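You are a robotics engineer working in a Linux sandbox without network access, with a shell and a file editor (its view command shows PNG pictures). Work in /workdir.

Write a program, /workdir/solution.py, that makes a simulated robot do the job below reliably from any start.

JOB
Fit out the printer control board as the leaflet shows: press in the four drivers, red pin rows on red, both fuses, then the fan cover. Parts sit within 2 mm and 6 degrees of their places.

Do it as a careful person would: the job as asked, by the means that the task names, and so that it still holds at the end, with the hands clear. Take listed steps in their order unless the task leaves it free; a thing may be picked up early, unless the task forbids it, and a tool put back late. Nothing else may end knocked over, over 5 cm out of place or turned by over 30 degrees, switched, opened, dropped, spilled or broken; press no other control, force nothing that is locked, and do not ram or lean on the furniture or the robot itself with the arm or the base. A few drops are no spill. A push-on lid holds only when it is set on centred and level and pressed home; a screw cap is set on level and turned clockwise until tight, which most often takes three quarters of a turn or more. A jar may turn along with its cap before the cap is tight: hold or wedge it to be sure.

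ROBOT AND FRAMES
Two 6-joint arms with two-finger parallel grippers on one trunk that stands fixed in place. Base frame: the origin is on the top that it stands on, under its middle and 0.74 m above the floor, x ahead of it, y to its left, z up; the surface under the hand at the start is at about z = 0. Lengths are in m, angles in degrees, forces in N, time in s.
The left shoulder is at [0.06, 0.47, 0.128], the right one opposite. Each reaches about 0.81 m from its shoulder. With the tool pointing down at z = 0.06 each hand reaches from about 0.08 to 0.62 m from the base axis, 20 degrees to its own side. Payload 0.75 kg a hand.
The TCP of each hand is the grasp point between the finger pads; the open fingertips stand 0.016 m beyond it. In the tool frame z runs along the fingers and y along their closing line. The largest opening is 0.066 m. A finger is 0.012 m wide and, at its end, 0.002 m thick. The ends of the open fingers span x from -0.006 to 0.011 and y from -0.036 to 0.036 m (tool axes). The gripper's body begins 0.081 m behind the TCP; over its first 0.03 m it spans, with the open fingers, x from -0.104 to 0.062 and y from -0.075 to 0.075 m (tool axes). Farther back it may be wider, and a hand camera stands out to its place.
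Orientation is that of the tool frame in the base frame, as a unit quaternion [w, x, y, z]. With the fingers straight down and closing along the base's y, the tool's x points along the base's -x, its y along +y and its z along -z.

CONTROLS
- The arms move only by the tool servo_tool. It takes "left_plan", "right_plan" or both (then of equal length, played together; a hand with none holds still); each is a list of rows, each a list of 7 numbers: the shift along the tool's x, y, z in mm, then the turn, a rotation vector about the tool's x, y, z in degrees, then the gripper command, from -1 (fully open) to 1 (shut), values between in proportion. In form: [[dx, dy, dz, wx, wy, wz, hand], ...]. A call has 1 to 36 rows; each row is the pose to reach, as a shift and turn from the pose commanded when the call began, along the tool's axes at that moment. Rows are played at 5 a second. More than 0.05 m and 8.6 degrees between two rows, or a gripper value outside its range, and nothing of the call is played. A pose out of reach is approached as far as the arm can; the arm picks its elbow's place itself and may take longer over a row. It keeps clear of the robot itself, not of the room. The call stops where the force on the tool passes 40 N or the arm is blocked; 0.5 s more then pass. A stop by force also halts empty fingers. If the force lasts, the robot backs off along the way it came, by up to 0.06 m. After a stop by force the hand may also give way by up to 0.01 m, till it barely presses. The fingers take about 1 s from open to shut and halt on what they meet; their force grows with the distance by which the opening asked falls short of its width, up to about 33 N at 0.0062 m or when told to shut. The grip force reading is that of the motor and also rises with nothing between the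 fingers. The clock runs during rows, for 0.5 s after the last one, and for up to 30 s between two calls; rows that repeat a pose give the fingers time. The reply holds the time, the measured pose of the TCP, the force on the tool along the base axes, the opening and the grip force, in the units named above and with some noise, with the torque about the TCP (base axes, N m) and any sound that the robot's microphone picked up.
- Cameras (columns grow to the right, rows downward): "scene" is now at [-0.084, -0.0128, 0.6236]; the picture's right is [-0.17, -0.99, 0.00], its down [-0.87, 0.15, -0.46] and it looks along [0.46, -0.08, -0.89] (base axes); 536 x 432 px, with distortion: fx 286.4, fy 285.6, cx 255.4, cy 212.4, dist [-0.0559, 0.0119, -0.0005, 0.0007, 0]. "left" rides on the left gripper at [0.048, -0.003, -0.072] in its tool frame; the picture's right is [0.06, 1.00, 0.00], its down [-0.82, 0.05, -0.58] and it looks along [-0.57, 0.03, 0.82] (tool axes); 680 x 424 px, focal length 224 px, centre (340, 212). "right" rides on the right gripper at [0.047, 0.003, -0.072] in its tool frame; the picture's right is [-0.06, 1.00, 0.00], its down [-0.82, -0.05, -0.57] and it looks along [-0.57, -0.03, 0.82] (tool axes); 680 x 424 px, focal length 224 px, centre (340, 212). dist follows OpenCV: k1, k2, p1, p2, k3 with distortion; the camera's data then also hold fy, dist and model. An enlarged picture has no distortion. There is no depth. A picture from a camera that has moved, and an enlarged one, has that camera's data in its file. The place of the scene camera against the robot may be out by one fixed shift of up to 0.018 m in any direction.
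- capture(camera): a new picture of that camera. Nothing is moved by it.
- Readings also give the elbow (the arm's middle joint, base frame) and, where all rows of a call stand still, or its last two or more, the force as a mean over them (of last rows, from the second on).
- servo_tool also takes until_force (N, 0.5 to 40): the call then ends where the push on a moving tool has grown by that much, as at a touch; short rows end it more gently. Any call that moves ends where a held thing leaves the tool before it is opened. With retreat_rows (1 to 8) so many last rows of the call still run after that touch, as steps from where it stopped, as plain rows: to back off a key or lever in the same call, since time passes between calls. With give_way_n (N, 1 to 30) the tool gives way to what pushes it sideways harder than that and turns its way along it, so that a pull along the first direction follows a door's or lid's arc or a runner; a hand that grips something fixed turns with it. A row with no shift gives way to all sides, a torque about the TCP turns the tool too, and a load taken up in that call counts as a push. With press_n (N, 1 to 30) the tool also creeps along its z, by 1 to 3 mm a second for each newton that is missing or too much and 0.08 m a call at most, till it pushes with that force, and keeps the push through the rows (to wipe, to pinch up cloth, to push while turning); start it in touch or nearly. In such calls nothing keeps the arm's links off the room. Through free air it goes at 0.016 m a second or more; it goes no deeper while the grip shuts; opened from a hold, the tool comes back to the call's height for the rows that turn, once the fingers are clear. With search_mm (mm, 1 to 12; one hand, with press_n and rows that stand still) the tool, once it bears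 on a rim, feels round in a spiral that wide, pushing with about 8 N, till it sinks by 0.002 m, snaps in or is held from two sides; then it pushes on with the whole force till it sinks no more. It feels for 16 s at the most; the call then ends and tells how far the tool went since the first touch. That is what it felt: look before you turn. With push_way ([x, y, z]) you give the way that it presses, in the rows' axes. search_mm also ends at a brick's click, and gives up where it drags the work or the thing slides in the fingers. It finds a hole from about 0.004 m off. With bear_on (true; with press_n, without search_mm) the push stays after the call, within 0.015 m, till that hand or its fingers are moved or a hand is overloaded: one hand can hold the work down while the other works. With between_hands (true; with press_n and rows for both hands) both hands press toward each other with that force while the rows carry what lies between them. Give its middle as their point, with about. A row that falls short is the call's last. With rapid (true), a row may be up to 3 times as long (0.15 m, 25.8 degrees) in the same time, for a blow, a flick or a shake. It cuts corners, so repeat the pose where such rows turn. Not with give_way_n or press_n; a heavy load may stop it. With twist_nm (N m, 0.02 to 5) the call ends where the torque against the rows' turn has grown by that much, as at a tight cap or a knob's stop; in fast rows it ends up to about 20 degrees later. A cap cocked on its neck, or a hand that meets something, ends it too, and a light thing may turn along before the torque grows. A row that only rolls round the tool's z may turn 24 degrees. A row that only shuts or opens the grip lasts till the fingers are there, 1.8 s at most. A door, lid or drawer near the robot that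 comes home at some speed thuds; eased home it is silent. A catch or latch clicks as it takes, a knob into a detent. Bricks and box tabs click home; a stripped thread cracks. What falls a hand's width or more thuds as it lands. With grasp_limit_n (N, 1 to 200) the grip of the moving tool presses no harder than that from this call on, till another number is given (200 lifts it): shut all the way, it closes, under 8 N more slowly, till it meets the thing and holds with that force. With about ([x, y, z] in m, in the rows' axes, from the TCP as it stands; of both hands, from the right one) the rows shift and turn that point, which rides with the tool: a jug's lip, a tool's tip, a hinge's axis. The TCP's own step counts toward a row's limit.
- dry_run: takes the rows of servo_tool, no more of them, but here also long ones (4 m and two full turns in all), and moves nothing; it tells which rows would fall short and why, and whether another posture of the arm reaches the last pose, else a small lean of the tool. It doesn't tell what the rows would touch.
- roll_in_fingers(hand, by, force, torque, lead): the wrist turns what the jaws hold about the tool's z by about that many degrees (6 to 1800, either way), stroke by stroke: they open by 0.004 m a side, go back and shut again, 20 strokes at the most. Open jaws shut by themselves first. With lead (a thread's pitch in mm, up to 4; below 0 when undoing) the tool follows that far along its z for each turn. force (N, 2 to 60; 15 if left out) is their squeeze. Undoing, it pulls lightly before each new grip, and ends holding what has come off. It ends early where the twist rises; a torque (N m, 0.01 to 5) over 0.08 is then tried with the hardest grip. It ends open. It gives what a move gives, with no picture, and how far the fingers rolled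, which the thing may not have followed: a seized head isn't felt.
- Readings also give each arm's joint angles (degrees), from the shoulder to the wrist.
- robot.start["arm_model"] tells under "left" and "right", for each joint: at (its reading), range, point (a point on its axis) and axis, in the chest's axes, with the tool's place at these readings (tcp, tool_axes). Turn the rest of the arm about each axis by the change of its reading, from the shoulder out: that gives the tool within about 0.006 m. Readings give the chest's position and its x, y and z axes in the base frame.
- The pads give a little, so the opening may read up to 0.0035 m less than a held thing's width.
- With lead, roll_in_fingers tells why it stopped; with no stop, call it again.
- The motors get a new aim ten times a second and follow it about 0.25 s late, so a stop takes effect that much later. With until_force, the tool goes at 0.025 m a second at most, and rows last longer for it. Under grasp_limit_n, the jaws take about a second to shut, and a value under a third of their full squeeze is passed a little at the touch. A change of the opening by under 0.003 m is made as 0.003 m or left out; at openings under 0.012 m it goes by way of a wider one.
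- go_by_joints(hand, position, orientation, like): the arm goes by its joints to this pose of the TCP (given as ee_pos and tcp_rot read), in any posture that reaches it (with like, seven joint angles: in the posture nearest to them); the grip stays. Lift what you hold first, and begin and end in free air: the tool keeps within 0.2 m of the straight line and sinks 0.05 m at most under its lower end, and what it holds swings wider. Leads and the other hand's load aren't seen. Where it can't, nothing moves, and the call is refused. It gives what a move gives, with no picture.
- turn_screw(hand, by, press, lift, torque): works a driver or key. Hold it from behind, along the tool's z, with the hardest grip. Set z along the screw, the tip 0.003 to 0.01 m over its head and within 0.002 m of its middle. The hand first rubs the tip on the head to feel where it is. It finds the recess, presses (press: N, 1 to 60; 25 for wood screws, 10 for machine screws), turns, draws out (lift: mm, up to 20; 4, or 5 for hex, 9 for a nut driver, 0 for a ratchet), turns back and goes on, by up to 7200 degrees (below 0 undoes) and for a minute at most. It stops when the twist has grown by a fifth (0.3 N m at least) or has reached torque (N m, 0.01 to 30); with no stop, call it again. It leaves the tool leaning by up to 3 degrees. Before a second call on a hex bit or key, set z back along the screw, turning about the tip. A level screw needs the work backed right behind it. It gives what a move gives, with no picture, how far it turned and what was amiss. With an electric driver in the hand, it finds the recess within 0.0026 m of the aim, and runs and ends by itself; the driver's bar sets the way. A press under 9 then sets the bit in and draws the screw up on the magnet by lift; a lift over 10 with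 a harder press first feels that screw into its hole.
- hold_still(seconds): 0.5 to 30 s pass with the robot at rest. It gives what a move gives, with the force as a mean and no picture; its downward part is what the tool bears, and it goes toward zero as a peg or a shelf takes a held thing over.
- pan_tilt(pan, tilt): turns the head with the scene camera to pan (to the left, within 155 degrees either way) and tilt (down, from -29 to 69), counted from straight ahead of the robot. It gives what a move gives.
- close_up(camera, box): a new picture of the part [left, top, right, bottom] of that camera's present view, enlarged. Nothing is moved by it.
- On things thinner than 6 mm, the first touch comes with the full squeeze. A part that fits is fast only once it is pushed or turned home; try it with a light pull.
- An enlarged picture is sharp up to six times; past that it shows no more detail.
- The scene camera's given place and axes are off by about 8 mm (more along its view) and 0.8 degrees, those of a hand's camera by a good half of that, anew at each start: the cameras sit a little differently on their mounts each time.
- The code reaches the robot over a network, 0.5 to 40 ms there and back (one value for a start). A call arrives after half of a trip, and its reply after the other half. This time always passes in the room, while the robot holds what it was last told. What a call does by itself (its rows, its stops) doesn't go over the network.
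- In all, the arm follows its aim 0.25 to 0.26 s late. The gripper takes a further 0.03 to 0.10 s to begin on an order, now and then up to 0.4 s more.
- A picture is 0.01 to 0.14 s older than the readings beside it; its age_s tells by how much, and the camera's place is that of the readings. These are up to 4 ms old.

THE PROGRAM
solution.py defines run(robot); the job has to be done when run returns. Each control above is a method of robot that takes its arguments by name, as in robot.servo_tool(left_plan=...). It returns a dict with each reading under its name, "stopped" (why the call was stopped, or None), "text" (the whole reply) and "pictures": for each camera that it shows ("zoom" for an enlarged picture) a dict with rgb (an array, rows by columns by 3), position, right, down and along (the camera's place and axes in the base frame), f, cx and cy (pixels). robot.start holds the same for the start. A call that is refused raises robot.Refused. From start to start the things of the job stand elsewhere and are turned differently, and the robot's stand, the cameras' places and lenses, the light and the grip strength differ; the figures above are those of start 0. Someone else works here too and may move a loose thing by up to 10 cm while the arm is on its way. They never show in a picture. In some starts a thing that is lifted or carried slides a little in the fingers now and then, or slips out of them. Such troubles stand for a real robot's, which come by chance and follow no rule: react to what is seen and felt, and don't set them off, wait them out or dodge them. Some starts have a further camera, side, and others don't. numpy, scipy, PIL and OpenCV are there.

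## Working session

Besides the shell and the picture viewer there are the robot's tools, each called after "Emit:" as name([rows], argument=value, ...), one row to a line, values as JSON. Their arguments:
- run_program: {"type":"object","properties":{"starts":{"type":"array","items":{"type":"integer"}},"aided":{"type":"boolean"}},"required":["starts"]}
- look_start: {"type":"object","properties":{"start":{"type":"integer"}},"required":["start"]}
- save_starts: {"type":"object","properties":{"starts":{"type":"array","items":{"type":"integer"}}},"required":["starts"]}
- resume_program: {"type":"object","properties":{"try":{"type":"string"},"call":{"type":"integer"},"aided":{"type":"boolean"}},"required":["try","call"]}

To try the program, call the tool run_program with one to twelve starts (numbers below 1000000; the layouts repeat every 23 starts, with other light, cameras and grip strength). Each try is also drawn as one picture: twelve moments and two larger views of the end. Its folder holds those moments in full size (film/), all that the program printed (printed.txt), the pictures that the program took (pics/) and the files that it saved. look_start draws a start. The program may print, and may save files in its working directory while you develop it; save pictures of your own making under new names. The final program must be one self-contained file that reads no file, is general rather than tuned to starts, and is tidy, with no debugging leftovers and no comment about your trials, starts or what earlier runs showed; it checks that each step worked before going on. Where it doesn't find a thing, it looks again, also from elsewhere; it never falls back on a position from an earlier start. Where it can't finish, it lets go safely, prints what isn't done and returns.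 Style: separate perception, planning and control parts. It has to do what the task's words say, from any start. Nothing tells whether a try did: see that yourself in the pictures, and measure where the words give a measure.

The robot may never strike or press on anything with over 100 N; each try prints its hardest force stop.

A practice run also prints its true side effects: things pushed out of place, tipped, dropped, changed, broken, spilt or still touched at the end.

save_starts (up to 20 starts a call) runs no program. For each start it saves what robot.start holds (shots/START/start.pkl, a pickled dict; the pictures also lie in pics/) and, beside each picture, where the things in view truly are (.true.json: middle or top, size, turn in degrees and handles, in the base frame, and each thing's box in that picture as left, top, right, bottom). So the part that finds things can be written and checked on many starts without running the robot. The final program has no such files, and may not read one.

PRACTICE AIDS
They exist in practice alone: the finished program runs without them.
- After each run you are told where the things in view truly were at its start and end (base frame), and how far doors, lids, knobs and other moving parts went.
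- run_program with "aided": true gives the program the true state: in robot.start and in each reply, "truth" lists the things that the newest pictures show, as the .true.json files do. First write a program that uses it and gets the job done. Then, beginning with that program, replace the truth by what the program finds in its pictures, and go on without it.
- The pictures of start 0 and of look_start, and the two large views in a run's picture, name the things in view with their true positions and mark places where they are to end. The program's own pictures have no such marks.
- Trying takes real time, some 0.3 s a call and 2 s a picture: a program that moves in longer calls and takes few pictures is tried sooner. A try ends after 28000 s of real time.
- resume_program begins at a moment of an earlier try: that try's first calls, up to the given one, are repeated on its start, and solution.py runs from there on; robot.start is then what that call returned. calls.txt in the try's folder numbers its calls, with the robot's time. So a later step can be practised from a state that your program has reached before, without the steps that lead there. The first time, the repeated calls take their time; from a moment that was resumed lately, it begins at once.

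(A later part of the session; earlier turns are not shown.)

```bash
cd /workdir; cat src/a_geometry.py src/b_vision.py
```

```text
import copy
import functools
import itertools
import math
from dataclasses import dataclass, field

import cv2
import numpy as np
from scipy import ndimage
from scipy.optimize import least_squares
from scipy.spatial.transform import Rotation

MM = 1e-3
X, Y, Z = np.eye(3)


class Interrupted(Exception):
    """A step did not go as planned; the job looks again and plans anew."""


# ======================================================================================
# Geometry: poses are 4x4 matrices, lengths are in metres, angles in radians
# ======================================================================================

def unit(v):
    v = np.asarray(v, float)
    return v / (np.linalg.norm(v, axis=-1, keepdims=True) + 1e-12)


def rot(vector):
    """The rotation matrix of a rotation vector."""
    return cv2.Rodrigues(np.asarray(vector, float).reshape(3, 1))[0]


def turn(axis, degrees):
    return rot(unit(axis) * math.radians(degrees))


def rotvec(matrix):
    return Rotation.from_matrix(matrix[:3, :3]).as_rotvec()


def pose(rotation=None, position=(0, 0, 0)):
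    out = np.eye(4)
    if rotation is not None:
        out[:3, :3] = rotation
    out[:3, 3] = position
    return out


def shifted(frame, shift):
    return pose(frame[:3, :3], frame[:3, 3] + shift)


def inverse(frame):
    return pose(frame[:3, :3].T, -frame[:3, :3].T @ frame[:3, 3])


def apply(frame, points):
    return np.asarray(points) @ frame[:3, :3].T + frame[:3, 3]


def blend(a, b, share):
    """The pose that lies a share of the straight way from a to b."""
    return pose(a[:3, :3] @ rot(share * rotvec(inverse(a) @ b)), a[:3, 3] + share * (b[:3, 3] - a[:3, 3]))


def gap(a, b):
    """Distance (m) and angle (degrees) between two poses."""
    return float(np.linalg.norm(a[:3, 3] - b[:3, 3])), math.degrees(np.linalg.norm(rotvec(inverse(a) @ b)))


def angle_between(a, b):
    return math.degrees(math.acos(np.clip(unit(a) @ unit(b), -1, 1)))


def align(a, b):
    """The least rotation that takes direction a to direction b."""
    return turn(np.cross(a, b), angle_between(a, b))


def axes_from(y, z):
    """Right-handed axes with this z, and y as near to the given one as may be."""
    z = unit(z)
    x = unit(np.cross(y, z))
    return np.column_stack([x, np.cross(z, x), z])


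def pointing_down(position, yaw=0.0, tilt=0.0):
    """A tool pose. At yaw 0 the hand camera is toward the robot; a positive tilt lowers the camera's side."""
    return pose(turn(Z, yaw) @ np.diag([-1.0, 1.0, -1.0]) @ turn(Y, -tilt), position)


class Kinematics:
    """One arm: waist, shoulder, elbow, forearm roll, wrist pitch and wrist roll."""

    USED = [0, 1, 3, 4, 5, 6]

    def __init__(self, model, chest):
        points = np.array(model["point"])[self.USED] + chest
        axes = np.array(model["axis"])[self.USED]
        tcp = np.array(model["tcp"]) + chest
        self.shoulder = points[1]
        self.upper, self.fore, self.tool = (np.linalg.norm(a - b) for a, b in (
            (points[2], points[1]), (points[4], points[2]), (tcp, points[4])))
        self.signs = np.sign([axes[0, 2], 1, 1, axes[3] @ (points[4] - points[2]), 1, axes[5] @ (tcp - points[4])])
        at = self.from_reading(model["at"])
        outward = np.array([math.cos(at[0]), math.sin(at[0]), 0])
        self.crank = math.atan2((points[2] - points[1]) @ outward, points[2, 2] - points[1, 2]) - at[1]
        self.limits = np.sort(np.radians(np.array(model["range"])[self.USED]) * self.signs[:, None], axis=1)

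    def from_reading(self, degrees):
        return np.radians(np.array(degrees)[self.USED]) * self.signs

    def to_reading(self, q):
        return np.insert(np.degrees(q * self.signs), 2, 0.0).tolist()

    def chain(self, q):
        """The tool's pose, with a point on each joint's axis and the axes."""
        waist = rot(Z * q[0])
        elbow = self.shoulder + self.upper * (waist @ rot(Y * (q[1] + self.crank)))[:, 2]
        fore = waist @ rot(Y * (q[1] + q[2]))
        wrist = elbow + self.fore * fore[:, 2]
        rolled = fore @ rot(Z * q[3])
        tool = rolled @ rot(Y * q[4]) @ rot(Z * q[5])
        points = np.array([self.shoulder, self.shoulder, elbow, wrist, wrist, wrist])
        axes = np.array([Z, waist[:, 1], waist[:, 1], fore[:, 2], rolled[:, 1], tool[:, 2]])
        return pose(tool, wrist + self.tool * tool[:, 2]), points, axes

    def forward(self, q):
        return self.chain(q)[0]

    def jacobian(self, q):
        tool, points, axes = self.chain(q)
        return np.vstack([np.cross(axes, tool[:3, 3] - points).T, axes.T])

    def refine(self, q, tool):
        """The joint angles near q that give a tool pose."""
        now = self.forward(q)
        miss = np.concatenate([tool[:3, 3] - now[:3, 3], rotvec(tool @ inverse(now))])
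        weights = np.array([12.0, 12.0, 12.0, 1.0, 1.0, 1.0])
        jacobian = self.jacobian(q) * weights[:, None]
        return q + np.linalg.solve(jacobian.T @ jacobian + np.eye(6), jacobian.T @ (weights * miss))

    def solve(self, tools):
        """Joint angles (elbow up, wrist bent) for one tool pose or many, and the room left to the nearest limit."""
        reach = tools[..., :3, 3] - self.tool * tools[..., :3, 2] - self.shoulder
        bend = np.arccos(np.clip((np.sum(reach ** 2, -1) - self.upper ** 2 - self.fore ** 2)
                                 / (2 * self.upper * self.fore), -1, 1))
        lean = np.arctan2(np.hypot(reach[..., 0], reach[..., 1]), reach[..., 2]) - np.arctan2(
            self.fore * np.sin(bend), self.upper + self.fore * np.cos(bend))
        heading = np.arctan2(reach[..., 1], reach[..., 0])
        c, s, down, up = np.cos(heading), np.sin(heading), np.sin(lean + bend), np.cos(lean + bend)
        fore = np.stack([c * up, s * up, -down, -s, c, 0 * c, c * down, s * down, up], -1)
        rest = fore.reshape(c.shape + (3, 3)) @ tools[..., :3, :3]
        pitch = np.arccos(np.clip(rest[..., 2, 2], -1, 1))
        q = np.stack([heading, lean - self.crank, bend + self.crank, np.arctan2(rest[..., 1, 2], rest[..., 0, 2]),
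                      pitch, np.arctan2(rest[..., 2, 1], -rest[..., 2, 0])], -1)
        room = np.minimum(q - self.limits[:, 0], self.limits[:, 1] - q).min(-1)
        return q, np.minimum(room, np.minimum(bend - 0.3, pitch - 0.15))

# ======================================================================================
# Perception: colours, block models and their fit to pictures
# ======================================================================================

TABLE_TINT = np.array([1.0, 0.83, 0.60], np.float32)    # the wood under white light

# name: hue, its tolerance (degrees), ranges of saturation and of brightness (the table's is 1)
MATERIALS = {
    "table": (33, 14, (0.27, 0.62), (0.13, 3.0)),
    "red": (0, 14, (0.42, 1.1), (0.13, 3.0)),
    "blue": (219, 17, (0.42, 1.1), (0.20, 3.0)),
    "green": (132, 28, (0.33, 1.1), (0.13, 3.0)),
    "purple": (275, 28, (0.28, 1.1), (0.14, 3.0)),
    "white": (0, 999, (-1.0, 0.21), (0.33, 3.0)),
    "metal": (0, 999, (-1.0, 0.23), (0.20, 3.0)),
    "gold": (45, 14, (0.60, 1.1), (0.15, 3.0)),
    "dark": (0, 999, (-1.0, 1.1), (-1.0, 0.40)),
    "finger": (0, 999, (-1.0, 1.1), (-1.0, 0.42)),
}
MATERIAL_INDEX = {name: i for i, name in enumerate(MATERIALS)}


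def soft_within(values, low, high, softness):
    return np.clip(np.minimum(values - low, high - values) / softness + 0.5, 0, 1)


class Picture:
    """A picture of a hand camera; white holds the channel values of white that is as bright as the table."""

    def __init__(self, data, white):
        self.rgb = data["rgb"].astype(np.float32) / white
        self.f = data["f"]
        self.centre = np.array([data["cx"], data["cy"]]) - 0.5
        self.size = np.array(self.rgb.shape[1::-1])
        self._maps = {}
        self._hsv = None

    def project(self, points):
        return points[..., :2] / np.maximum(points[..., 2:], 1e-4) * self.f + self.centre

    def rays(self, pixels):
        flat = (np.asarray(pixels, float) - self.centre) / self.f
        return np.concatenate([flat, np.ones_like(flat[..., :1])], axis=-1)

    def holds(self, pixels, margin=0):
        return np.all((pixels >= margin) & (pixels <= self.size - 1 - margin), axis=-1)

    def likeness(self, material):
        """For each pixel, from 0 to 1, how much it looks like the material."""
        if material not in self._maps:
            if self._hsv is None:
                self._hsv = cv2.split(cv2.cvtColor(cv2.GaussianBlur(self.rgb, (0, 0), 0.7) + 0.015, cv2.COLOR_RGB2HSV))
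            hue, saturation, value = self._hsv
            centre, tolerance, saturations, values = MATERIALS[material]
            self._maps[material] = (soft_within((hue - centre + 180) % 360 - 180, -tolerance, tolerance, 10)
                                    * soft_within(saturation, *saturations, 0.10)
                                    * soft_within(value, *values, 0.08)).astype(np.float32)
        return self._maps[material]

    def edges(self, blur=1.5):
        """For each pixel the way that its edge runs, as a doubled angle; clear edges have length 1 in any light."""
        if blur not in self._maps:
            root = cv2.GaussianBlur(np.sqrt(self.rgb + 0.02), (0, 0), blur)
            gx, gy = (cv2.Sobel(root, -1, *order) * blur for order in ((1, 0), (0, 1)))
            xx, xy, yy = ((a * b).sum(2) for a, b in ((gx, gx), (gx, gy), (gy, gy)))
            self._maps[blur] = np.dstack([xx - yy, 2 * xy]) / (xx + yy + 0.03)[..., None]
        return self._maps[blur]


def sample(image, pixels):
    """The image's values at fractional pixels, given as rows x columns x 2."""
    pixels = pixels.astype(np.float32)
    return cv2.remap(image, pixels[..., 0], pixels[..., 1], cv2.INTER_LINEAR, borderMode=cv2.BORDER_REPLICATE)


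class Shape:
    """A rigid thing made of blocks: (material, x range, y range, z range) in mm.

    Two more ranges give x and y at the second z, for a block that tapers. A material that ends
    in "?" takes up room, but its edges are not looked for.
    """

    FACES = [(0, 3, 1, 2), (4, 7, 6, 5), (0, 5, 4, 1), (2, 7, 3, 6), (0, 6, 2, 4), (1, 7, 5, 3)]
    EDGES = [(a, a | bit) for bit in (1, 2, 4) for a in range(8) if not a & bit]

    def __init__(self, blocks, spacing):
        self.materials = [block[0].rstrip("?") for block in blocks]
        self.kinds = np.array([MATERIAL_INDEX[name] for name in self.materials] + [-1])
        self.blocks = np.array([self.block_corners(*block[1:]) for block in blocks]) * MM
        self.corners = self.blocks.reshape(-1, 3)
        self.middle = (self.corners.min(0) + self.corners.max(0)) / 2
        self.radius = np.linalg.norm(self.corners - self.middle, axis=1).max()
        quads = self.blocks[:, self.FACES] / MM
        normals = unit(np.cross(quads[:, :, 1] - quads[:, :, 0], quads[:, :, 3] - quads[:, :, 2]))
        normals *= np.sign(np.sum(normals * (quads.mean(2) - quads.mean((1, 2))[:, None]), -1, keepdims=True))
        self.normals = normals.transpose(1, 0, 2).astype(np.float32)
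        self.offsets = np.sum(normals * quads.mean(2), -1).T * MM
        spots = [(index, a, b, (step + 0.5) / count)
                 for index, block in enumerate(blocks) if not block[0].endswith("?") for a, b in self.EDGES
                 for count in [int(np.linalg.norm(self.blocks[index, a] - self.blocks[index, b]) / spacing / MM + 0.4)]
                 for step in range(count)]
        self.owners, self.starts, self.ends, self.shares = map(np.array, zip(*spots))
        spans = self.blocks[self.owners, self.ends] - self.blocks[self.owners, self.starts]
        self.edge_points = self.blocks[self.owners, self.starts] + self.shares[:, None] * spans
        self.directions = unit(spans)

    @staticmethod
    def block_corners(xs, ys, zs, far_xs=None, far_ys=None):
        levels = ((xs, ys), (far_xs or xs, far_ys or ys))
        return [(levels[k][0][i], levels[k][1][j], zs[k]) for i in (0, 1) for j in (0, 1) for k in (0, 1)]

    def cast(self, place, rays):
        """Depth, block (-1 for none) and face that camera rays meet, with the shape at a place."""
        origin = -place[:3, :3].T @ place[:3, 3]
        rates = (rays @ place[:3, :3]).astype(np.float32) @ self.normals.transpose(0, 2, 1) + np.float32(1e-9)
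        depths = (self.offsets - self.normals @ origin).astype(np.float32)[:, None] / rates
        entries = np.where(rates < 0, depths, np.float32(-1))
        near = entries.max(0)
        near[(near > np.where(rates < 0, np.float32(9), depths).min(0)) | (near < 0)] = np.inf
        block = near.argmin(1)
        rows = np.arange(len(rays))
        depth = near[rows, block]
        return depth, np.where(np.isfinite(depth), block, -1), entries[:, rows, block].argmax(0)

    def hides(self, place, points):
        """Which of these points (camera frame) the shape stands in front of."""
        return self.cast(place, points)[0] < 0.995


@dataclass
class Edges:
    """Points on the edges of a shape that a picture should show, with the materials on their two sides."""
    picture: Picture
    index: np.ndarray
    before: np.ndarray
    after: np.ndarray


def edge_lines(shape, place, picture, index):
    points = apply(place, shape.edge_points[index])
    pixels = picture.project(points)
    along = unit(picture.project(points + 0.1 * MM * shape.directions[index] @ place[:3, :3].T) - pixels)
    return points, pixels, np.column_stack([-along[:, 1], along[:, 0]])


def visible_edges(shape, place, picture, hidden=None):
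    index = np.arange(len(shape.edge_points))
    points, pixels, normals = edge_lines(shape, place, picture, index)
    keep = picture.holds(pixels, 5) & (points[:, 2] > 0.01)
    if hidden is not None:
        keep[keep] = ~hidden(points[keep])
    index, points, pixels, normals = index[keep], points[keep], pixels[keep], normals[keep]
    side = normals * (0.06 * MM * picture.f / points[:, 2:])
    depth_a, block_a, face_a = shape.cast(place, picture.rays(pixels - side))
    depth_b, block_b, face_b = shape.cast(place, picture.rays(pixels + side))
    before, after = shape.kinds[block_a], shape.kinds[block_b]
    in_front = np.abs(np.minimum(depth_a, depth_b) - points[:, 2]) < 0.5 * MM
    own = (block_a == shape.owners[index]) | (block_b == shape.owners[index])
    stepped = np.maximum(depth_a, depth_b) > points[:, 2] + 2 * MM
    keep = in_front & own & ((before != after) | (face_a != face_b) | stepped)
    return Edges(picture, index[keep], before[keep], after[keep])


def find_edges(shape, place, edges, reach, sharp):
    """Looks across each edge for the step between its two materials or, if sharp, for the steepest change.

    Returns for each edge point where the step lies, the normal and a weight from 0 to 1.
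    """
    picture = edges.picture
    points, pixels, normals = edge_lines(shape, place, picture, edges.index)
    stride = np.maximum(reach * picture.f / points[:, 2] / 8, 0.5)
    steps = np.arange(-11, 12)
    track = pixels[:, None] + normals[:, None] * (stride[:, None] * steps)[..., None]
    sides = np.zeros((2,) + track.shape[:2], np.float32)
    for material in set(shape.materials):
        kind = MATERIAL_INDEX[material]
        for values, kinds in zip(sides, (edges.before, edges.after)):
            if np.any(kinds == kind):
                values[kinds == kind] = sample(picture.likeness(material), track[kinds == kind])
    plain = [(kinds < 0) | (kinds == MATERIAL_INDEX["dark"]) for kinds in (edges.before, edges.after)]
    for this, other in ((0, 1), (1, 0)):
        rows = plain[this] & ~plain[other]
        sides[this][rows] = 1 - sides[other][rows]
    contrast = sides[0] - sides[1]
    response = np.clip(sum(contrast[:, 3 - k:20 - k] - contrast[:, 3 + k:20 + k] for k in (1, 2, 3)) / 5, 0, 1)
    if sharp:
        colours = np.sqrt(np.maximum(sample(picture.rgb, track), 0) + 0.02)
        change = np.linalg.norm(colours[:, 4:21] - colours[:, 2:19], axis=2)
        fitting = np.where((edges.before == edges.after)[:, None], 0.5 * sides[0][:, 3:20], 0.15 + response)
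        response = change / (change.max(1, keepdims=True) + 0.06) * np.minimum(fitting, 1)
    best = (response * (1 - 0.5 * (steps[3:20] / 8) ** 2)).argmax(1).clip(1, 15)
    rows = np.arange(len(best))
    left, top, right = (response[rows, best + k] for k in (-1, 0, 1))
    fraction = np.clip((right - left) / (2 * np.maximum(2 * top - left - right, 1e-3)), -0.5, 0.5)
    return pixels + normals * ((best - 8 + fraction) * stride)[:, None], normals, top


@dataclass
class Fit:
    """A shape's pose in the camera's frame, the share of its edges that were found there and their count."""
    place: np.ndarray
    quality: float = 0.0
    count: int = 0
    information: np.ndarray = None


def belief(millimetres, degrees, axes=np.eye(3)):
    """The information matrix of a pose that may be off by so much along and about each of three axes."""
    spreads = np.concatenate([np.multiply(millimetres, [MM] * 3), np.radians(np.multiply(degrees, [1] * 3))])
    both = np.kron(np.eye(2), axes)
    return both @ np.diag(spreads ** -2) @ both.T


def fit_shape(shape, place, pictures, reaches, hidden=None, prior=belief(20, 15)):
    """Moves a shape from a guessed place until its edges lie on those in pictures of one camera pose.

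    reaches are the search distances (mm) of the rounds; prior is the belief in the guess.
    """
    guess, result = place, Fit(place)
    for reach in np.array(reaches) * MM:
        views = [visible_edges(shape, place, picture, hidden) for picture in pictures]
        views = [edges for edges in views if len(edges.index) >= 6]
        if not views:
            return Fit(place)
        found = [find_edges(shape, place, edges, reach, reach <= 0.6 * MM) for edges in views]
        local = np.vstack([shape.edge_points[edges.index] for edges in views])
        targets = np.vstack([edges.picture.rays(f[0])[:, :2] for edges, f in zip(views, found)])
        normals, weights = np.vstack([f[1] for f in found]), np.concatenate([f[2] for f in found])
        pixel = np.concatenate([np.full(len(edges.index), 1 / edges.picture.f) for edges in views])
        for scale in (0.6, 0.35, 0.2, 0.2):
            points = apply(place, local)
            pivot = apply(place, shape.middle)
            flat = points[:, :2] / points[:, 2:]
            misses = np.sum((targets - flat) * normals, 1) * points[:, 2]
            spread = np.maximum(scale * reach, 0.6 * pixel * points[:, 2])
            gradient = np.column_stack([normals, -np.sum(flat * normals, 1)])
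            jacobian = np.hstack([gradient, np.cross(points - pivot, gradient)])
            strength = weights / (1 + (misses / spread) ** 2) ** 2 / (3 * spread) ** 2
            information = jacobian.T @ (jacobian * strength[:, None])
            strayed = np.concatenate([pivot - apply(guess, shape.middle), rotvec(place[:3, :3] @ guess[:3, :3].T)])
            step = np.linalg.solve(information + prior, jacobian.T @ (strength * misses) - prior @ strayed)
            rotation = rot(step[3:])
            place = pose(rotation, pivot + step[:3] - rotation @ pivot) @ place
        outline = np.concatenate([edges.before != edges.after for edges in views])
        agreed = np.minimum(weights * 2, 1) * (np.abs(misses) < 2 * spread)
        result = Fit(place, float(agreed[outline].mean()) if outline.any() else 0.0, int(agreed.sum()), information)
    return result


def edge_support(shape, place, picture, hidden):
    """How well, up to 1, the picture's edges bear out a shape's pose. Colours play no part in it."""
    index = visible_edges(shape, place, picture, hidden).index
    if len(index) < 30:
        return 0.0
    _, pixels, normals = edge_lines(shape, place, picture, index)
    ways = np.column_stack([normals[:, 0] ** 2 - normals[:, 1] ** 2, 2 * normals[:, 0] * normals[:, 1]])
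    return float(np.sum(sample(picture.edges(), pixels[None])[0] * ways, 1).mean())


def scan(shape, places, picture, cell, leeway, unseen=False):
    """Slides the shape's coloured silhouette, at each of some places, over the picture by up to leeway (m).

    Returns (score, place) pairs, the best first. A score is the area (mm^2) that fits less that which does not;
    unseen pixels count for nothing.
    """
    depth = apply(places[0], shape.middle)[2]
    zoom = min(depth / (cell * picture.f), 1.0)
    pad = int((leeway + 2 * shape.radius) * picture.f * zoom / depth) + 2
    size = np.maximum(np.round(picture.size * zoom).astype(int), 1)
    zoom = size / picture.size
    gains = {}
    for material in set(shape.materials) - {"dark"}:
        gain = picture.likeness(material) - 0.35 - 0.25 * picture.likeness("table") + 0.2 * picture.likeness("dark")
        gain = np.where(unseen, np.float32(0), gain)
        gains[MATERIAL_INDEX[material]] = np.pad(cv2.resize(gain, tuple(size), interpolation=cv2.INTER_AREA), pad)
    slack = int(leeway * picture.f * zoom[0] / depth) + 1
    results = []
    for place in places:
        corners = (picture.project(apply(place, shape.corners)) + 0.5) * zoom - 0.5
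        low = np.maximum(np.floor(corners.min(0)).astype(int), slack - pad)
        high = np.minimum(np.ceil(corners.max(0)).astype(int) + 1, size + pad - slack)
        if np.any(high <= low):
            continue
        grid = np.stack(np.meshgrid(np.arange(low[0], high[0]), np.arange(low[1], high[1])), axis=-1)
        kinds = shape.kinds[shape.cast(place, picture.rays((grid.reshape(-1, 2) + 0.5) / zoom - 0.5))[1]]
        window = tuple(slice(low[i] + pad - slack, high[i] + pad + slack) for i in (1, 0))
        total = sum(cv2.matchTemplate(gain[window], (kinds == kind).reshape(grid.shape[:2]).astype(np.float32),
                                      cv2.TM_CCORR) for kind, gain in gains.items())
        row, column = np.unravel_index(total.argmax(), total.shape)
        middle = apply(place, shape.middle)
        moved = picture.rays(picture.project(middle) + (np.array([column, row]) - slack) / zoom) * middle[2]
        area = (middle[2] / (picture.f * zoom[0] * MM)) ** 2
        results.append((float(total[row, column]) * area, shifted(place, moved - middle)))
    return sorted(results, key=lambda result: -result[0])
```

```bash
cd /workdir; cat src/c_models.py src/d_cameras.py
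```

```text
# ======================================================================================
# Perception: what the things look like (mm)
# ======================================================================================

def span(middle, half):
    return middle - half, middle + half


TIP = np.array([3.4, 0.0, 16.0]) * MM     # the middle of the fingers' end, in the tool frame


def finger_blocks(opening, grown=0.0):
    """The two fingers in the tool frame."""
    half, g = opening / MM / 2, grown
    blocks = []
    for s in (-1, 1):
        tip, knuckle, root = ((s * (half - g), s * (half + thick + g)) for thick in (0.64, 17.3, 22.0))
        blocks.append(("finger", (-0.5 - g, 9.35 + g), tip, (16 + g, -24), (-7.5 - g, 17.7 + g), knuckle))
        blocks.append(("finger?", (-7.5 - g, 17.7 + g), knuckle, (-24, -56), (-14 - g, 25 + g), root))
        blocks.append(("finger?", (-10, 23), (s * (half + 4), s * (half + 60)), (-36, -54), (-45, 40), None))
    return blocks


def driver_blocks(colour):
    """Pin rows along x, the red one at +y; z = 0 is where the headers sit on the socket."""
    length = span(0, 10.17)
    blocks = [(colour, length, span(0, 7.6), (2.5, 4.07)), ("dark?", span(0, 6.8), span(0, 3.6), (4.07, 15.5))]
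    blocks += [(colour, span(0, 7.0), span(y, 0.6), (4.07, 16.0)) for y in (-4.2, -1.4, 1.4, 4.2)]
    for stripe, s in (("red", 1), ("blue", -1)):
        blocks += [(stripe, length, (s * 5.2, s * 7.6), heights) for heights in ((0, 2.5), (4.07, 5.3))]
        blocks += [("gold", span((i - 3.5) * 2.54, 0.45), span(s * 6.35, 0.45), (-6.0, 0)) for i in range(8)]
    return blocks


def fuse_blocks(colour):
    """Blades side by side along y; z = 0 is where the body sits on the socket."""
    blocks = [(colour, span(0, 2.0), span(0, 9.0), (0, 10.25)), (colour, span(0, 2.55), span(0, 9.55), (10.25, 12.2))]
    for s in (1, -1):
        blocks.append(("metal", span(0, 0.45), (s * 1.95, s * 7.25), (-5.25, 0)))
        blocks.append(("metal", span(0, 0.45), (s * 1.95, s * 7.25), (-5.25, -6.5), span(0, 0.2), (s * 2.65, s * 6.55)))
    return blocks


def cover_blocks():
    """A bridge along y with the fan on top; z = 0 is the underside of its feet."""
    width = span(0, 24.0)
    blocks = [("red", width, span(0, 88.0), (44, 48)), ("dark", span(0, 20), span(0, 20), (48, 58))]
    for y in (-83, 83):
        blocks += [("red", width, span(y, 5.0), (16, 44)), ("red", width, span(y, 6.5), (0, 16))]
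    return blocks


DRIVER_SOCKETS = [(18.0, y, 19.1) for y in (48, 16, -16, -48)]
FUSE_SOCKETS = [(-34.0, y, 19.0) for y in (45, 5)]
COVER_SEAT = (18.0, 0.0, 3.5)


def board_blocks():
    """The origin is on the table under the middle of the base plate; the fuse sockets are toward -x."""
    pcb = 10.6
    blocks = [("metal", span(0, 61.7), span(0, 93.7), (0, 3.5)), ("dark", span(0, 51.8), span(0, 74.75), (9.0, pcb)),
              ("green", (-49.9, -40.1), (-64.0, -46.1), (pcb, 21.3)), ("dark?", span(-28, 4), (-64, -47), (pcb, 22))]
    for (x, y, top), label in zip(DRIVER_SOCKETS, ("white", "white", "purple", "green")):
        blocks += [(label, (-9.6, 1.6), span(y, 9.1), (pcb, pcb + 0.02)),
                   ("white", (42.15, 48.05), span(y, 6.2), (pcb, 17.3)),
                   ("dark?", span(x, 12.4), span(y, 7.24), (pcb, top - 1.3))]
        for stripe, s in (("red", 1), ("blue", -1)):
            rail = (y + s * 7.25, y + s * 9.9)
            blocks += [(stripe, span(x, 10.1), rail, (top - 1.2, top), span(x, 10.1), (y + s * 8.0, y + s * 9.9)),
                       (stripe + "?", span(x, 10.1), rail, (pcb, top - 1.2)),
                       ("dark?", (x + s * 10.1, x + s * 12.4), span(y, 9.9), (pcb, top))]
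    blocks += [("dark", span(x, 4.1), span(y, 10.85), (pcb, top)) for x, y, top in FUSE_SOCKETS]
    return blocks + [("metal?", span(COVER_SEAT[0], 3), span(y, 3), (3.5, 15.8)) for y in (-83, 83)]


BOARD = Shape(board_blocks(), 3.0)


@dataclass(frozen=True)
class Grip:
    """Two opposite faces to pinch (mm): normal axis (0 or 1), distance, extent, and how low the fingers may go."""
    axis: int
    width: float
    across: tuple
    heights: tuple
    lowest: float = -99.0


@dataclass(eq=False)
class Model:
    """A sort of part. rests are the ways it lies on a table; from each of its landings it settles safely into one."""
    name: str
    colour: str
    shape: Shape
    rests: list
    landings: list
    grips: list
    symmetric: bool     # the same when turned half round
    lead_in: float      # how far above its seat it first meets the board

    @property
    def large(self):
        return self.shape.radius > 40 * MM

    def resting(self, rest, yaw, spot):
        """Its pose when it lies with its middle over a spot of a level surface."""
        rotation = turn(Z, yaw) @ rest
        return pose(rotation, [*(spot - rotation @ self.shape.middle)[:2],
                               spot[2] - (self.shape.corners @ rotation[2]).min()])

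    def nearest_rest(self, place):
        """The orientation into which it sinks from a pose, on a level surface."""
        rest = max(self.rests, key=lambda rest: rest[2] @ place[2, :3])
        return align(place[:3, :3] @ rest[2], Z) @ place[:3, :3]


def driver(colour):
    rests = [np.eye(3), turn(X, -105), turn(X, 105), turn(Y, 105), turn(Y, -105), turn(X, 180)]
    grips = [Grip(0, 14.0, span(0, 4.8), (5.0, 16.0), 5.8), Grip(1, 9.6, span(0, 7.0), (6.0, 16.0), 6.8)]
    landings = [turn(X, angle) for angle in (14, -14, 105, -105)]
    return Model(colour + " driver", colour, Shape(driver_blocks(colour), 0.7), rests, landings, grips, False, 6 * MM)


def fuse(colour):
    rests = [turn(Y, 87), turn(Y, -87), turn(X, 87), turn(X, 180)]
    grips = [Grip(1, 18.0, span(0, 2.0), (0.0, 10.0)), Grip(0, 4.0, span(0, 8.0), (0.0, 10.0))]
    return Model(colour + " fuse", colour, Shape(fuse_blocks(colour), 0.7), rests, rests[:2], grips, True, 6.5 * MM)


def cover():
    rests = [np.eye(3), turn(Y, 90), turn(Y, -90), turn(Y, 180)]
    grips = [Grip(1, 40.0, span(0, 14.0), (48.0, 58.0), 49.0), Grip(0, 48.0, span(0, 8.0), (44.0, 48.0))]
    return Model("fan cover", "red", Shape(cover_blocks(), 2.5), rests, rests[:3], grips, True, 12.5 * MM)


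WHITE_DRIVER, PURPLE_DRIVER, GREEN_DRIVER = driver("white"), driver("purple"), driver("green")
RED_FUSE, BLUE_FUSE = fuse("red"), fuse("blue")
COVER = cover()

# The leaflet's steps: what goes where on the board
STEPS = [(label, model, pose(None, np.array(seat) * MM)) for label, model, seat in zip(
    ("driver X", "driver Y", "driver Z", "driver E", "10 A fuse", "15 A fuse", "fan cover"),
    (WHITE_DRIVER, WHITE_DRIVER, PURPLE_DRIVER, GREEN_DRIVER, RED_FUSE, BLUE_FUSE, COVER),
    DRIVER_SOCKETS + FUSE_SOCKETS + [COVER_SEAT])]


# ======================================================================================
# Perception: the hand cameras, the board, and calibration of the arms against it
# ======================================================================================

def camera_pose(data):
    axes = np.column_stack([data["right"], data["down"], data["along"]])
    return pose(Rotation.from_matrix(axes).as_matrix(), data["position"])


def table_white(rgb):
    """White as bright as the table, from a picture in which the table is the commonest bright colour."""
    colours = rgb[:260:3, ::3].reshape(-1, 3).astype(np.float32) + 1
    colours = colours[colours.sum(1) > 0.5 * np.median(colours.sum(1))]
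    tints = np.log(colours[:, ::2] / colours[:, 1:2])
    distances = np.linalg.norm(tints - np.log(TABLE_TINT[::2] / TABLE_TINT[1]), axis=1)
    chosen = distances < 0.3
    for _ in range(5):
        chosen = np.linalg.norm(tints - np.median(tints[chosen] if chosen.any() else tints, 0), axis=1) < 0.12
    return np.median(colours[chosen], 0) / TABLE_TINT


def fill_outline(canvas, pixels, value):
    corners = np.round(np.clip(pixels, -30000, 30000) * 8).astype(np.int32)
    cv2.fillConvexPoly(canvas, cv2.convexHull(corners), value, shift=3)


class Eye:
    """The camera on one hand. mount is its calibrated pose in the tool frame."""

    def __init__(self, robot, arm):
        self.robot, self.arm = robot, arm
        self.read_mount = inverse(arm.read_tool) @ camera_pose(robot.start["pictures"][arm.side])
        self.mount = self.read_mount
        self.white = None

    def look(self):
        data = self.robot.capture(camera=self.arm.side)["pictures"][self.arm.side]
        if self.white is None:
            self.white = table_white(data["rgb"])
        return View(self, data)

    def joints(self, data):
        return self.arm.kinematics.solve(camera_pose(data) @ inverse(self.read_mount))[0]

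    def aimed_at(self, point, distance, yaw, tilt):
        """The tool pose from which a point is seen at a distance, above the fingertips."""
        tool = pointing_down(point, yaw, tilt)
        return shifted(tool, -tool[:3, :3] @ (self.read_mount[:3, 3] + distance * unit([-0.2, 0, 1])))


class View:
    """A picture from one posture of an arm. While the arm stays there, parts of it can be enlarged."""

    def __init__(self, eye, data):
        self.eye, self.picture, self.q = eye, Picture(data, eye.white), eye.joints(data)
        self.screens = [(Shape(finger_blocks(eye.arm.opening, 0.5), 20), np.eye(4))]

    @property
    def tool(self):
        return self.eye.arm.kinematics.forward(self.q + self.eye.arm.offsets)

    @property
    def camera(self):
        return self.tool @ self.eye.mount

    def past(self, shape, place):
        """The same view, knowing that a shape at a pose of the base frame may stand in the way."""
        view = copy.copy(self)
        view.screens = self.screens + [(shape, inverse(self.tool) @ place)]
        return view

    def hidden(self, points):
        """Which of these points (camera frame) the fingers or other screens stand in front of."""
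        return np.any([shape.hides(inverse(self.eye.mount) @ place, points) for shape, place in self.screens], axis=0)

    def pixels(self, points):
        """Where points of the base frame lie in the picture, and which of them it shows."""
        local = apply(inverse(self.camera), np.reshape(points, (-1, 3)))
        pixels = self.picture.project(local)
        shown = self.picture.holds(pixels) & (local[:, 2] > 0.01)
        shown[shown] = ~self.hidden(local[shown])
        return pixels.reshape(np.shape(points)[:-1] + (2,)), shown.reshape(np.shape(points)[:-1])

    def on_plane(self, pixels, height):
        """The points of a level plane that are seen at these pixels."""
        rays = self.picture.rays(pixels) @ self.camera[:3, :3].T
        return self.camera[:3, 3] + rays * (height - self.camera[2, 3]) / np.minimum(rays[..., 2:], -1e-3)

    def enlarge(self, points, border=0.0):
        """A close-up that takes in these points of the base frame, with a border (m) around them."""
        local = apply(inverse(self.camera), np.reshape(points, (-1, 3)))
        pixels = np.clip(self.picture.project(local), 0, self.picture.size)
        extent = np.ptp(pixels, axis=0) + 2 * border * self.picture.f / max(local[:, 2].mean(), 0.03)
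        size = self.picture.size * np.clip(np.max(extent / self.picture.size), 1 / 6, 0.95)
        corner = np.clip((pixels.min(0) + pixels.max(0) - size) / 2, 0, self.picture.size - size)
        box = np.round(np.concatenate([corner, corner + size])).astype(int).tolist()
        data = self.eye.robot.close_up(camera=self.eye.arm.side, box=box)["pictures"]["zoom"]
        self.q = self.eye.joints(data)
        return Picture(data, self.eye.white)

    def outline(self, blocks, border, picture=None):
        """The pixels of a picture that blocks (corners in the base frame) cover, with a border."""
        picture = picture or self.picture
        mask = np.zeros(picture.rgb.shape[:2], np.uint8)
        for corners in apply(inverse(self.camera), np.reshape(blocks, (-1, 8, 3))):
            if corners[:, 2].min() > 0.005:
                fill_outline(mask, picture.project(corners), 1)
        return cv2.dilate(mask, np.ones((2 * border + 1,) * 2)) > 0

    @property
    def fingers(self):
        return apply(self.tool, self.screens[0][0].corners)

    def fit(self, shape, place, pictures, reaches, prior=belief(20, 15)):
        """Fits a shape from a guessed pose in the base frame."""
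        return fit_shape(shape, inverse(self.camera) @ place, pictures, reaches, self.hidden, prior)


def sight_fingers(view):
    """The tool's pose in the camera's frame, from the open fingers seen against the table."""
    opening = view.eye.arm.opening
    shape, guess = Shape(finger_blocks(opening), 1.0), inverse(view.eye.mount)
    fits = [fit_shape(shape, shifted(guess, np.array([x, y, 0]) * MM), [view.picture], (5, 4, 3, 2, 1.5, 1),
                      prior=belief(8, 1))
            for x in (-4, 0, 4) for y in (-4, 0, 4)]
    best = max(fits, key=lambda fit: fit.quality * fit.count)
    tips = [apply(view.camera @ best.place, [4 * MM, side * (opening / 2 + 6 * MM), 6 * MM]) for side in (-1, 1)]
    pictures = [view.picture] + [view.enlarge(tip, 12 * MM) for tip in tips]
    return shape, fit_shape(shape, best.place, pictures, (1, 0.8, 0.5, 0.3), prior=belief(8, 1))


def sight_board(view, guess, leeway, yaws=(-4, 0, 4)):
    """The fit of the board within leeway (m) of a guessed pose, turned by any of these yaws; or None."""
    picture = view.enlarge(apply(guess, BOARD.corners), leeway)
    places = [inverse(view.camera) @ guess @ pose(turn(Z, yaw)) for yaw in yaws]
    ranked = scan(BOARD, places, picture, 2 * MM, leeway, view.outline(view.fingers, 0, picture))
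    fits = [view.fit(BOARD, view.camera @ place, [picture], (8, 6, 4, 3, 2, 1.5, 1), belief(40, 8))
            for _, place in ranked[:2 + len(yaws) // 12]]
    best = max(fits, key=lambda fit: fit.quality * fit.count, default=None)
    if best is None or best.quality < 0.5 or best.count < 120:
        return None
    return view.fit(BOARD, view.camera @ best.place, [picture], (1, 0.6, 0.5))


def search_board(view):
    """Looks for the board at the dark patches of the table. Returns its fit or None."""
    cell = 5 * MM
    grid = np.stack(np.meshgrid(np.arange(0.1, 0.55, cell), np.arange(-0.35, 0.35, cell), [0.0], indexing="ij"), -1)
    pixels, shown = view.pixels(grid[:, :, 0])
    dark, blue, table = (sample(view.picture.likeness(name), pixels) * shown for name in ("dark", "blue", "table"))
    score = ndimage.uniform_filter(dark + 0.5 * blue - 2 * table, 19) + 1.5 * ndimage.uniform_filter(table, 55)
    peaks = np.argwhere(score == ndimage.maximum_filter(score, 19))
    for peak in sorted(peaks, key=lambda peak: -score[tuple(peak)])[:3]:
        fit = sight_board(view, pose(None, grid[tuple(peak)][0]), 45 * MM, range(0, 360, 10))
        if fit:
            return fit
    return None


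class Calibration:
    """Finds the joints' offsets, the cameras' mounts and the board's pose that explain all sightings."""

    def __init__(self, eyes):
        self.eyes = eyes
        self.sightings = []
        self.board = None
        self.values = np.zeros(3 + 12 * len(eyes))

    def add(self, eye, q, shape, fit):
        """A sighting of the board from joint angles q, or of the fingers if q is None."""
        floor = np.array([0.3 * MM] * 3 + [0.0015] * 3) * (1 if q is not None else 0.4)
        spread = np.linalg.inv(fit.information + np.eye(6)) + np.diag(floor ** 2)
        self.sightings.append((eye, q, shape.middle, fit.place, np.linalg.cholesky(np.linalg.inv(spread)).T))
        if q is not None and self.board is None:
            board = eye.arm.kinematics.forward(q) @ eye.mount @ fit.place
            self.values[:3] = board[0, 3], board[1, 3], math.atan2(board[1, 0], board[0, 0])
        self.misses(least_squares(self.misses, self.values, x_scale=0.01, loss="soft_l1", f_scale=2.0, max_nfev=12).x)

    def misses(self, values):
        """Adopts the values and tells how badly they fit."""
        self.values = values
        misses = []
        for eye, own in zip(self.eyes, values[3:].reshape(-1, 12)):
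            eye.arm.offsets, eye.mount = own[:6], eye.read_mount @ pose(rot(own[6:9]), own[9:])
            misses.append(own / ([0.05] * 6 + [0.009] * 3 + [5 * MM] * 3))
        for eye, q, middle, place, weights in self.sightings:
            expected = inverse(eye.mount)
            if q is not None:
                self.board = pose(rot(Z * values[2]), [values[0], values[1], 0])
                expected = expected @ inverse(eye.arm.kinematics.forward(q + eye.arm.offsets)) @ self.board
            misses.append(weights @ np.concatenate([apply(place, middle) - apply(expected, middle),
                                                    rotvec(place @ inverse(expected))]))
        return np.concatenate(misses)
```

```bash
cd /workdir; cat src/e_scene.py
```

```text
# ======================================================================================
# Perception: the parts and what else stands on the table
# ======================================================================================

DEBUG = []
@dataclass(eq=False)
class Thing:
    model: Model
    place: np.ndarray

    @property
    def middle(self):
        return apply(self.place, self.model.shape.middle)

    @property
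    def corners(self):
        return apply(self.place, self.model.shape.corners)


def stands_in(thing, seat):
    """Whether a thing stands in a seat, the right way round, though maybe not yet home."""
    model, place = thing.model, inverse(seat) @ thing.place
    heading = abs(place[0, 0]) if model.symmetric else place[0, 0]
    return (np.linalg.norm(place[:2, 3]) < 2 * MM and place[2, 3] < model.lead_in
            and heading > math.cos(math.radians(14)) and angle_between(place[:3, 2], Z) < 14)


def patches(view, mask, joined):
    """For each patch of a mask: its spot on the table, its area (mm^2), its pixels and a window around it."""
    labels, _ = ndimage.label(cv2.dilate(mask.astype(np.uint8), np.ones((joined, joined))))
    for index, window in enumerate(ndimage.find_objects(labels), 1):
        window = tuple(slice(max(part.start - 10, 0), part.stop + 10) for part in window)
        own = (labels[window] == index) & mask[window]
        spot = view.on_plane((np.argwhere(own).mean(0) + [window[0].start, window[1].start])[::-1], 7 * MM)
        if -0.05 < spot[0] < 0.58 and abs(spot[1]) < 0.56:
            yield spot * [1, 1, 0], own.sum() * (apply(inverse(view.camera), spot)[2] / view.picture.f / MM) ** 2, own, window


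def candidate_spots(view, explained):
    """Patches that the explained blocks do not account for: (spot, whether it may be the cover, table around it)."""
    red, blue, green, purple, table = map(view.picture.likeness, ("red", "blue", "green", "purple", "table"))
    open_view = ~view.outline(np.vstack([explained, view.fingers]), 3)
    spots = []
    for spot, area, own, window in patches(view, (red + blue + green + purple > 0.5) & open_view, 7):
        if area > 14 and (area < 900 or red[window][own].mean() > 0.6):
            spots.append((spot, area >= 900, table[window][~own].mean()))
    for spot, area, own, window in patches(view, (table < 0.5) & open_view, 3):
        if 60 < area < 900 and all(np.linalg.norm(spot - other[0]) > 12 * MM for other in spots):
            spots.append((spot, False, table[window][~own].mean()))
    return sorted(spots, key=lambda entry: not entry[1])


def settled(model, place, camera):
    """The pose made exact by the knowledge that a part lies on the table, or at least not in it."""
    middle, rotation, rest = apply(place, model.shape.middle), place[:3, :3], model.nearest_rest(place)
    ray = middle - camera[:3, 3]
    low = apply(place, model.shape.corners)[:, 2].min()
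    if angle_between(rest[2], place[2, :3]) < 6 and low < 0.8 * MM - 0.006 * ray[2]:
        rotation = rest
    elif low > 0:
        return place
    height = -((model.shape.corners - model.shape.middle) @ rotation[2]).min()
    middle = middle + ray * np.clip((height - middle[2]) / ray[2], -0.04, 0.02)
    return pose(rotation, [*middle[:2], height] - rotation @ model.shape.middle)


def match_part(view, picture, model, places, leeway):
    """Fits a part near the best of some poses.

    Returns the area (mm^2) that matches its colours, the support of its edges and its pose in the base frame.
    """
    cell, reaches = (2 * MM, (8, 6, 4, 3, 2, 1.5, 1, 0.6)) if model.large else (0.8 * MM, (2.5, 2, 1.5, 1, 1, 0.6, 0.4))
    unseen = view.outline(view.fingers, 0, picture)
    ranked = scan(model.shape, [inverse(view.camera) @ place for place in places], picture, cell, leeway, unseen)
    starts = [view.camera @ place for score, place in ranked[:5] if score > 0.7 * ranked[0][0] > 0]
    matches = [(0.0, 0.0, None)]
    for start in starts + places[:len(places) < 10]:
        place = view.fit(model.shape, start, [picture], reaches).place
        again = scan(model.shape, [place], picture, cell / 2, cell / 4, unseen)
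        if again:
            matches.append((again[0][0], edge_support(model.shape, place, picture, view.hidden), view.camera @ place))
    return max(matches, key=lambda match: max(match[0], 10) * match[1] ** 3)


def identify(view, spot, models, any_pose=False):
    """The part, of one of these models, that lies near a spot; or None."""
    large = models[0].large
    picture = view.enlarge(spot + Z * models[0].shape.radius / 3, 140 * MM if large else 24 * MM)
    pixel = (np.linalg.norm(view.camera[:3, 3] - spot) / picture.f / MM) ** 2
    found = []
    for model in models:
        if picture.likeness(model.colour).sum() * pixel < 30:
            continue
        rests = model.rests
        if any_pose:
            rests = rests + [align(up, Z) for up in itertools.product((-1, 0, 1), repeat=3) if np.abs(up).sum() > 1]
        places = [model.resting(rest, yaw, spot) for rest in rests for yaw in range(0, 360, 10 if large else 15)]
        area, support, place = match_part(view, picture, model, places, 70 * MM if large else 14 * MM)
        if DEBUG: DEBUG.append(f'{model.name[:2]}{model.name.split()[1][0]} {area:.0f} {support:.2f}')
        if area > (1200 if large else 35) and support > 0.5:
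            if -16 * MM < apply(place, model.shape.corners)[:, 2].min() < 60 * MM:
                found.append((area * support, Thing(model, settled(model, place, view.camera))))
    return max(found, key=lambda entry: entry[0])[1] if found else None


def track(view, model, guess, leeway):
    """The pose of a part that is expected near a guess; or None."""
    middle = apply(guess, model.shape.middle)
    picture = view.enlarge(apply(guess, model.shape.corners), leeway)
    places = [pose(turn(Z, angle), middle) @ shifted(guess, -middle) for angle in (0, -10, 10, -20, 20)]
    _, support, place = match_part(view, picture, model, places, leeway)
    return place if support > 0.52 else None


class Imprint:
    """The edges that a part showed as it was taken, laid on its shape. They tell how it has slid in the fingers."""

    def __init__(self, view, thing):
        """Also brings the thing's pose up to date, in case that the fingers have nudged it."""
        shape, picture = thing.model.shape, view.enlarge(thing.corners, 7 * MM)
        self.shape, self.random = shape, np.random.default_rng(0)
        lying = belief((1.0, 1.0, 0.2), (0.5, 0.5, 3.0), view.camera[:3, :3].T)
        fit = max((view.fit(shape, thing.place, [picture], reaches, lying)
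                   for reaches in ((0.8, 0.5, 0.4), (4, 3, 2, 1.5, 1, 0.6, 0.4))), key=lambda fit: fit.quality * fit.count)
        keep(view, shape, fit.place, picture, 'take')
        note('take', fit.quality, fit.count, (apply(view.camera @ fit.place, shape.middle) - thing.middle) * 1000, np.degrees(rotvec(view.camera @ fit.place @ inverse(thing.place))))
        if fit.quality > 0.45:
            thing.place = view.camera @ fit.place
        place, ways = inverse(view.camera) @ thing.place, picture.edges()
        clear = (np.linalg.norm(ways, axis=2) > 0.6) & view.outline(thing.corners, 3, picture)
        pixels = self.random.permutation(np.argwhere(clear & ~view.outline(view.fingers, 3, picture)))[:1500, ::-1]
        depths = np.min([shape.cast(place, picture.rays(pixels + step))[0]
                         for step in ((0, 0), (3, 0), (-3, 0), (0, 3), (0, -3))], axis=0)
        pixels, depths = pixels[np.isfinite(depths)], depths[np.isfinite(depths)]
        self.points = apply(inverse(place), picture.rays(pixels) * depths[:, None])
        self.ways = ways[pixels[:, 1], pixels[:, 0]]

    def locate(self, view, held):
        """The part's pose in the tool frame, last known as held, and the share of the edges that are found there."""
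        picture = view.enlarge(apply(view.tool @ held, self.shape.corners), 7 * MM)
        lens, points = inverse(view.eye.mount), apply(held, self.points) - TIP
        shown = np.flatnonzero(~view.hidden(apply(lens, points + TIP)))[:600]
        if len(shown) < 40:
            return held, 0.0
        points, ways = points[shown], self.ways[shown]
        usual = np.array([0.4 * MM, 0.3 * MM, 0.4 * MM, 0.004, 0.015, 0.01])
        sliding = usual * [10, 1, 10, 1, 7, 1]

        def agreement(motions, field):
            moved = points @ Rotation.from_rotvec(-motions[:, 3:]).as_matrix() + motions[:, None, :3] + TIP
            return np.sum(sample(field, picture.project(apply(lens, moved))) * ways, 2).sum(1) / np.sum(ways ** 2)

        def worth(motions, field):
            still, slid = (0.5 * np.sum((motions / spread) ** 2, 1) for spread in (usual, sliding))
            return 100 * agreement(motions, field) - np.minimum(still, 5 + slid)

        coarse, fine = picture.edges(4.0), picture.edges()
        wide = self.random.normal(0, sliding, (6000, 6)) * [1, 0, 1, 0, 1, 0]
        results = []
        for start in [np.zeros(6), *wide[np.argsort(-worth(wide, coarse))[:4]]]:
            motions = start + self.random.normal(0, usual, (300, 6))
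            for _ in range(8):
                best = motions[np.argsort(-worth(motions, fine))[:30]]
                motions = self.random.multivariate_normal(best[:10].mean(0), 1.5 * np.cov(best.T), 300)
            results.append(best.mean(0))
        motion = results[worth(np.array(results), fine).argmax()]
        return pose(rot(motion[3:]), TIP + motion[:3]) @ shifted(held, -TIP), float(agreement(motion[None], fine)[0])


class Relief:
    """How high things stand over the table, on a millimetre grid."""

    ORIGIN = np.array([-0.25, -0.75])
    SIZE = (1000, 1400)
    LEVELS = np.array([0, 3, 6, 9, 12, 16, 20, 26, 33, 41, 50, 60]) * MM

    def __init__(self, heights):
        self.heights = heights
        self.fine = cv2.dilate(heights, cv2.getStructuringElement(cv2.MORPH_ELLIPSE, (5, 5)))
        self.coarse = cv2.dilate(heights, cv2.getStructuringElement(cv2.MORPH_ELLIPSE, (23, 23)))

    @classmethod
    def carve(cls, views, known):
        """Heights of all that is neither table nor known blocks: space is free where a view sees through it."""
        free = np.zeros((len(cls.LEVELS),) + cls.SIZE, bool)
        for view in views:
            picture, world = view.picture, inverse(view.camera)
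            through = (picture.likeness("table") > 0.5) & (picture.likeness("dark") < 0.9) | view.outline(known, 2)
            through &= ~view.outline(view.fingers, 2)
            through = cv2.morphologyEx(through.astype(np.uint8), cv2.MORPH_OPEN, np.ones((3, 3)))
            lens = np.array([[picture.f, 0, picture.centre[0]], [0, picture.f, picture.centre[1]], [0, 0, 1]])
            for seen, level in zip(free, cls.LEVELS):
                plane = np.column_stack([world[:3, 1] * MM, world[:3, 0] * MM, apply(world, [*cls.ORIGIN, level])])
                depth = np.add.outer(plane[2, 1] * np.arange(cls.SIZE[0]), plane[2, 0] * np.arange(cls.SIZE[1]) + plane[2, 2])
                seen |= (depth > 0.03) & (cv2.warpPerspective(through, lens @ plane, cls.SIZE[::-1],
                                                              flags=cv2.WARP_INVERSE_MAP | cv2.INTER_NEAREST) > 0)
        free[-1] = True
        covered = cv2.morphologyEx((~free[0]).astype(np.uint8), cv2.MORPH_OPEN, np.ones((4, 4)))
        slope = 1.4 * MM * cv2.distanceTransform(covered, cv2.DIST_L2, 3)
        heights = cls.LEVELS[free.argmax(0)].astype(np.float32) * covered
        return np.where(heights >= cls.LEVELS[-1], np.maximum(heights, slope), heights)

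    @classmethod
    def raised(cls, heights, blocks):
        """A relief of these heights with blocks (corners in the base frame) added."""
        layer = np.zeros_like(heights)
        for corners in sorted(np.reshape(blocks, (-1, 8, 3)), key=lambda corners: corners[:, 2].max()):
            fill_outline(layer, (corners[:, :2] - cls.ORIGIN)[:, ::-1] / MM, float(corners[:, 2].max()))
        return cls(np.maximum(heights, layer))

    @classmethod
    def under(cls, points, layer):
        cells = np.clip(np.round((points[..., :2] - cls.ORIGIN) / MM).astype(int), 0, np.array(cls.SIZE) - 1)
        return layer[cells[..., 0], cells[..., 1]]


class Scene:
    """The board, the parts that are loose or seated, and the heights of everything else."""

    def __init__(self, board, pillars):
        self.board, self.pillars = board, pillars
        self.loose, self.seated = [], []
        self.doubtful = []
        self.clutter = np.zeros(Relief.SIZE, np.float32)

    def blocks(self, without=()):
        things = [thing.corners for thing in self.loose + self.seated if thing not in without]
        return np.vstack([apply(self.board, BOARD.corners)] + things)

    def relief(self, without=()):
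        return Relief.raised(self.clutter, np.vstack([self.blocks(without), self.pillars]))

    def bench_edge(self, side):
        """How far to one side the bench was seen to reach; a wall may stand beyond."""
        spots = np.stack(np.meshgrid(np.arange(0.25, 0.45, 0.01), side * np.arange(0.45, 0.64, 0.005)), axis=-1)
        bare = (Relief.under(spots, self.clutter) == 0).mean(1) > 0.4
        return 0.45 + 0.005 * int(np.cumprod(bare).sum())

    def of(self, model):
        return [thing for thing in self.loose if thing.model is model]

    def over_board(self, point):
        return bool(np.all(np.abs(apply(inverse(self.board), point)[:2]) < BOARD.corners[:, :2].max(0)))

    def doubts(self, large):
        """The doubtful spots that no known part accounts for, the most promising first."""
        groups = []
        for spot, _, table in (entry for entry in self.doubtful if entry[1] == large):
            near = [group for group in groups if np.linalg.norm(group[0] - spot) < (50 if large else 14) * MM]
            if near:
                near[0][1] += table
            elif all(np.linalg.norm(thing.corners - spot, axis=1).min() > 10 * MM for thing in self.loose):
                groups.append([spot, table])
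        return [spot for spot, _ in sorted(groups, key=lambda group: -group[1])]

    def missing(self):
        models = [model for _, model, _ in STEPS]
        for thing in self.loose + self.seated:
            models.remove(thing.model)
        return list(dict.fromkeys(models))

    def examine(self, view, spot, large, any_pose=False):
        """Takes in the missing part that lies near a spot, if one does."""
        models = [model for model in self.missing() if model.large == large]
        thing = identify(view, spot, models, any_pose) if models else None
        if thing is None or any(np.linalg.norm(thing.middle - other.middle) < 8 * MM
                                for other in self.loose + self.seated if other.model.large == large):
            return False
        self.loose.append(thing)
        return True

    def take_in(self, view):
        """Identifies the things that a view shows well and that lie free; the rest is noted as doubtful."""
        for spot, large, table in candidate_spots(view, self.blocks()):
            if any(np.linalg.norm(thing.corners - spot, axis=1).min() < 8 * MM for thing in self.loose):
                continue
            around = spot + (70 * MM if large else 12 * MM) * np.array([X, Y, -X, -Y, 0 * Z])
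            near = np.linalg.norm((spot - view.camera[:3, 3])[:2]) < 0.25
            if not (near and table > 0.3 and view.pixels(around)[1].all() and self.examine(view, spot, large)):
                self.doubtful.append((spot, large, table))
```

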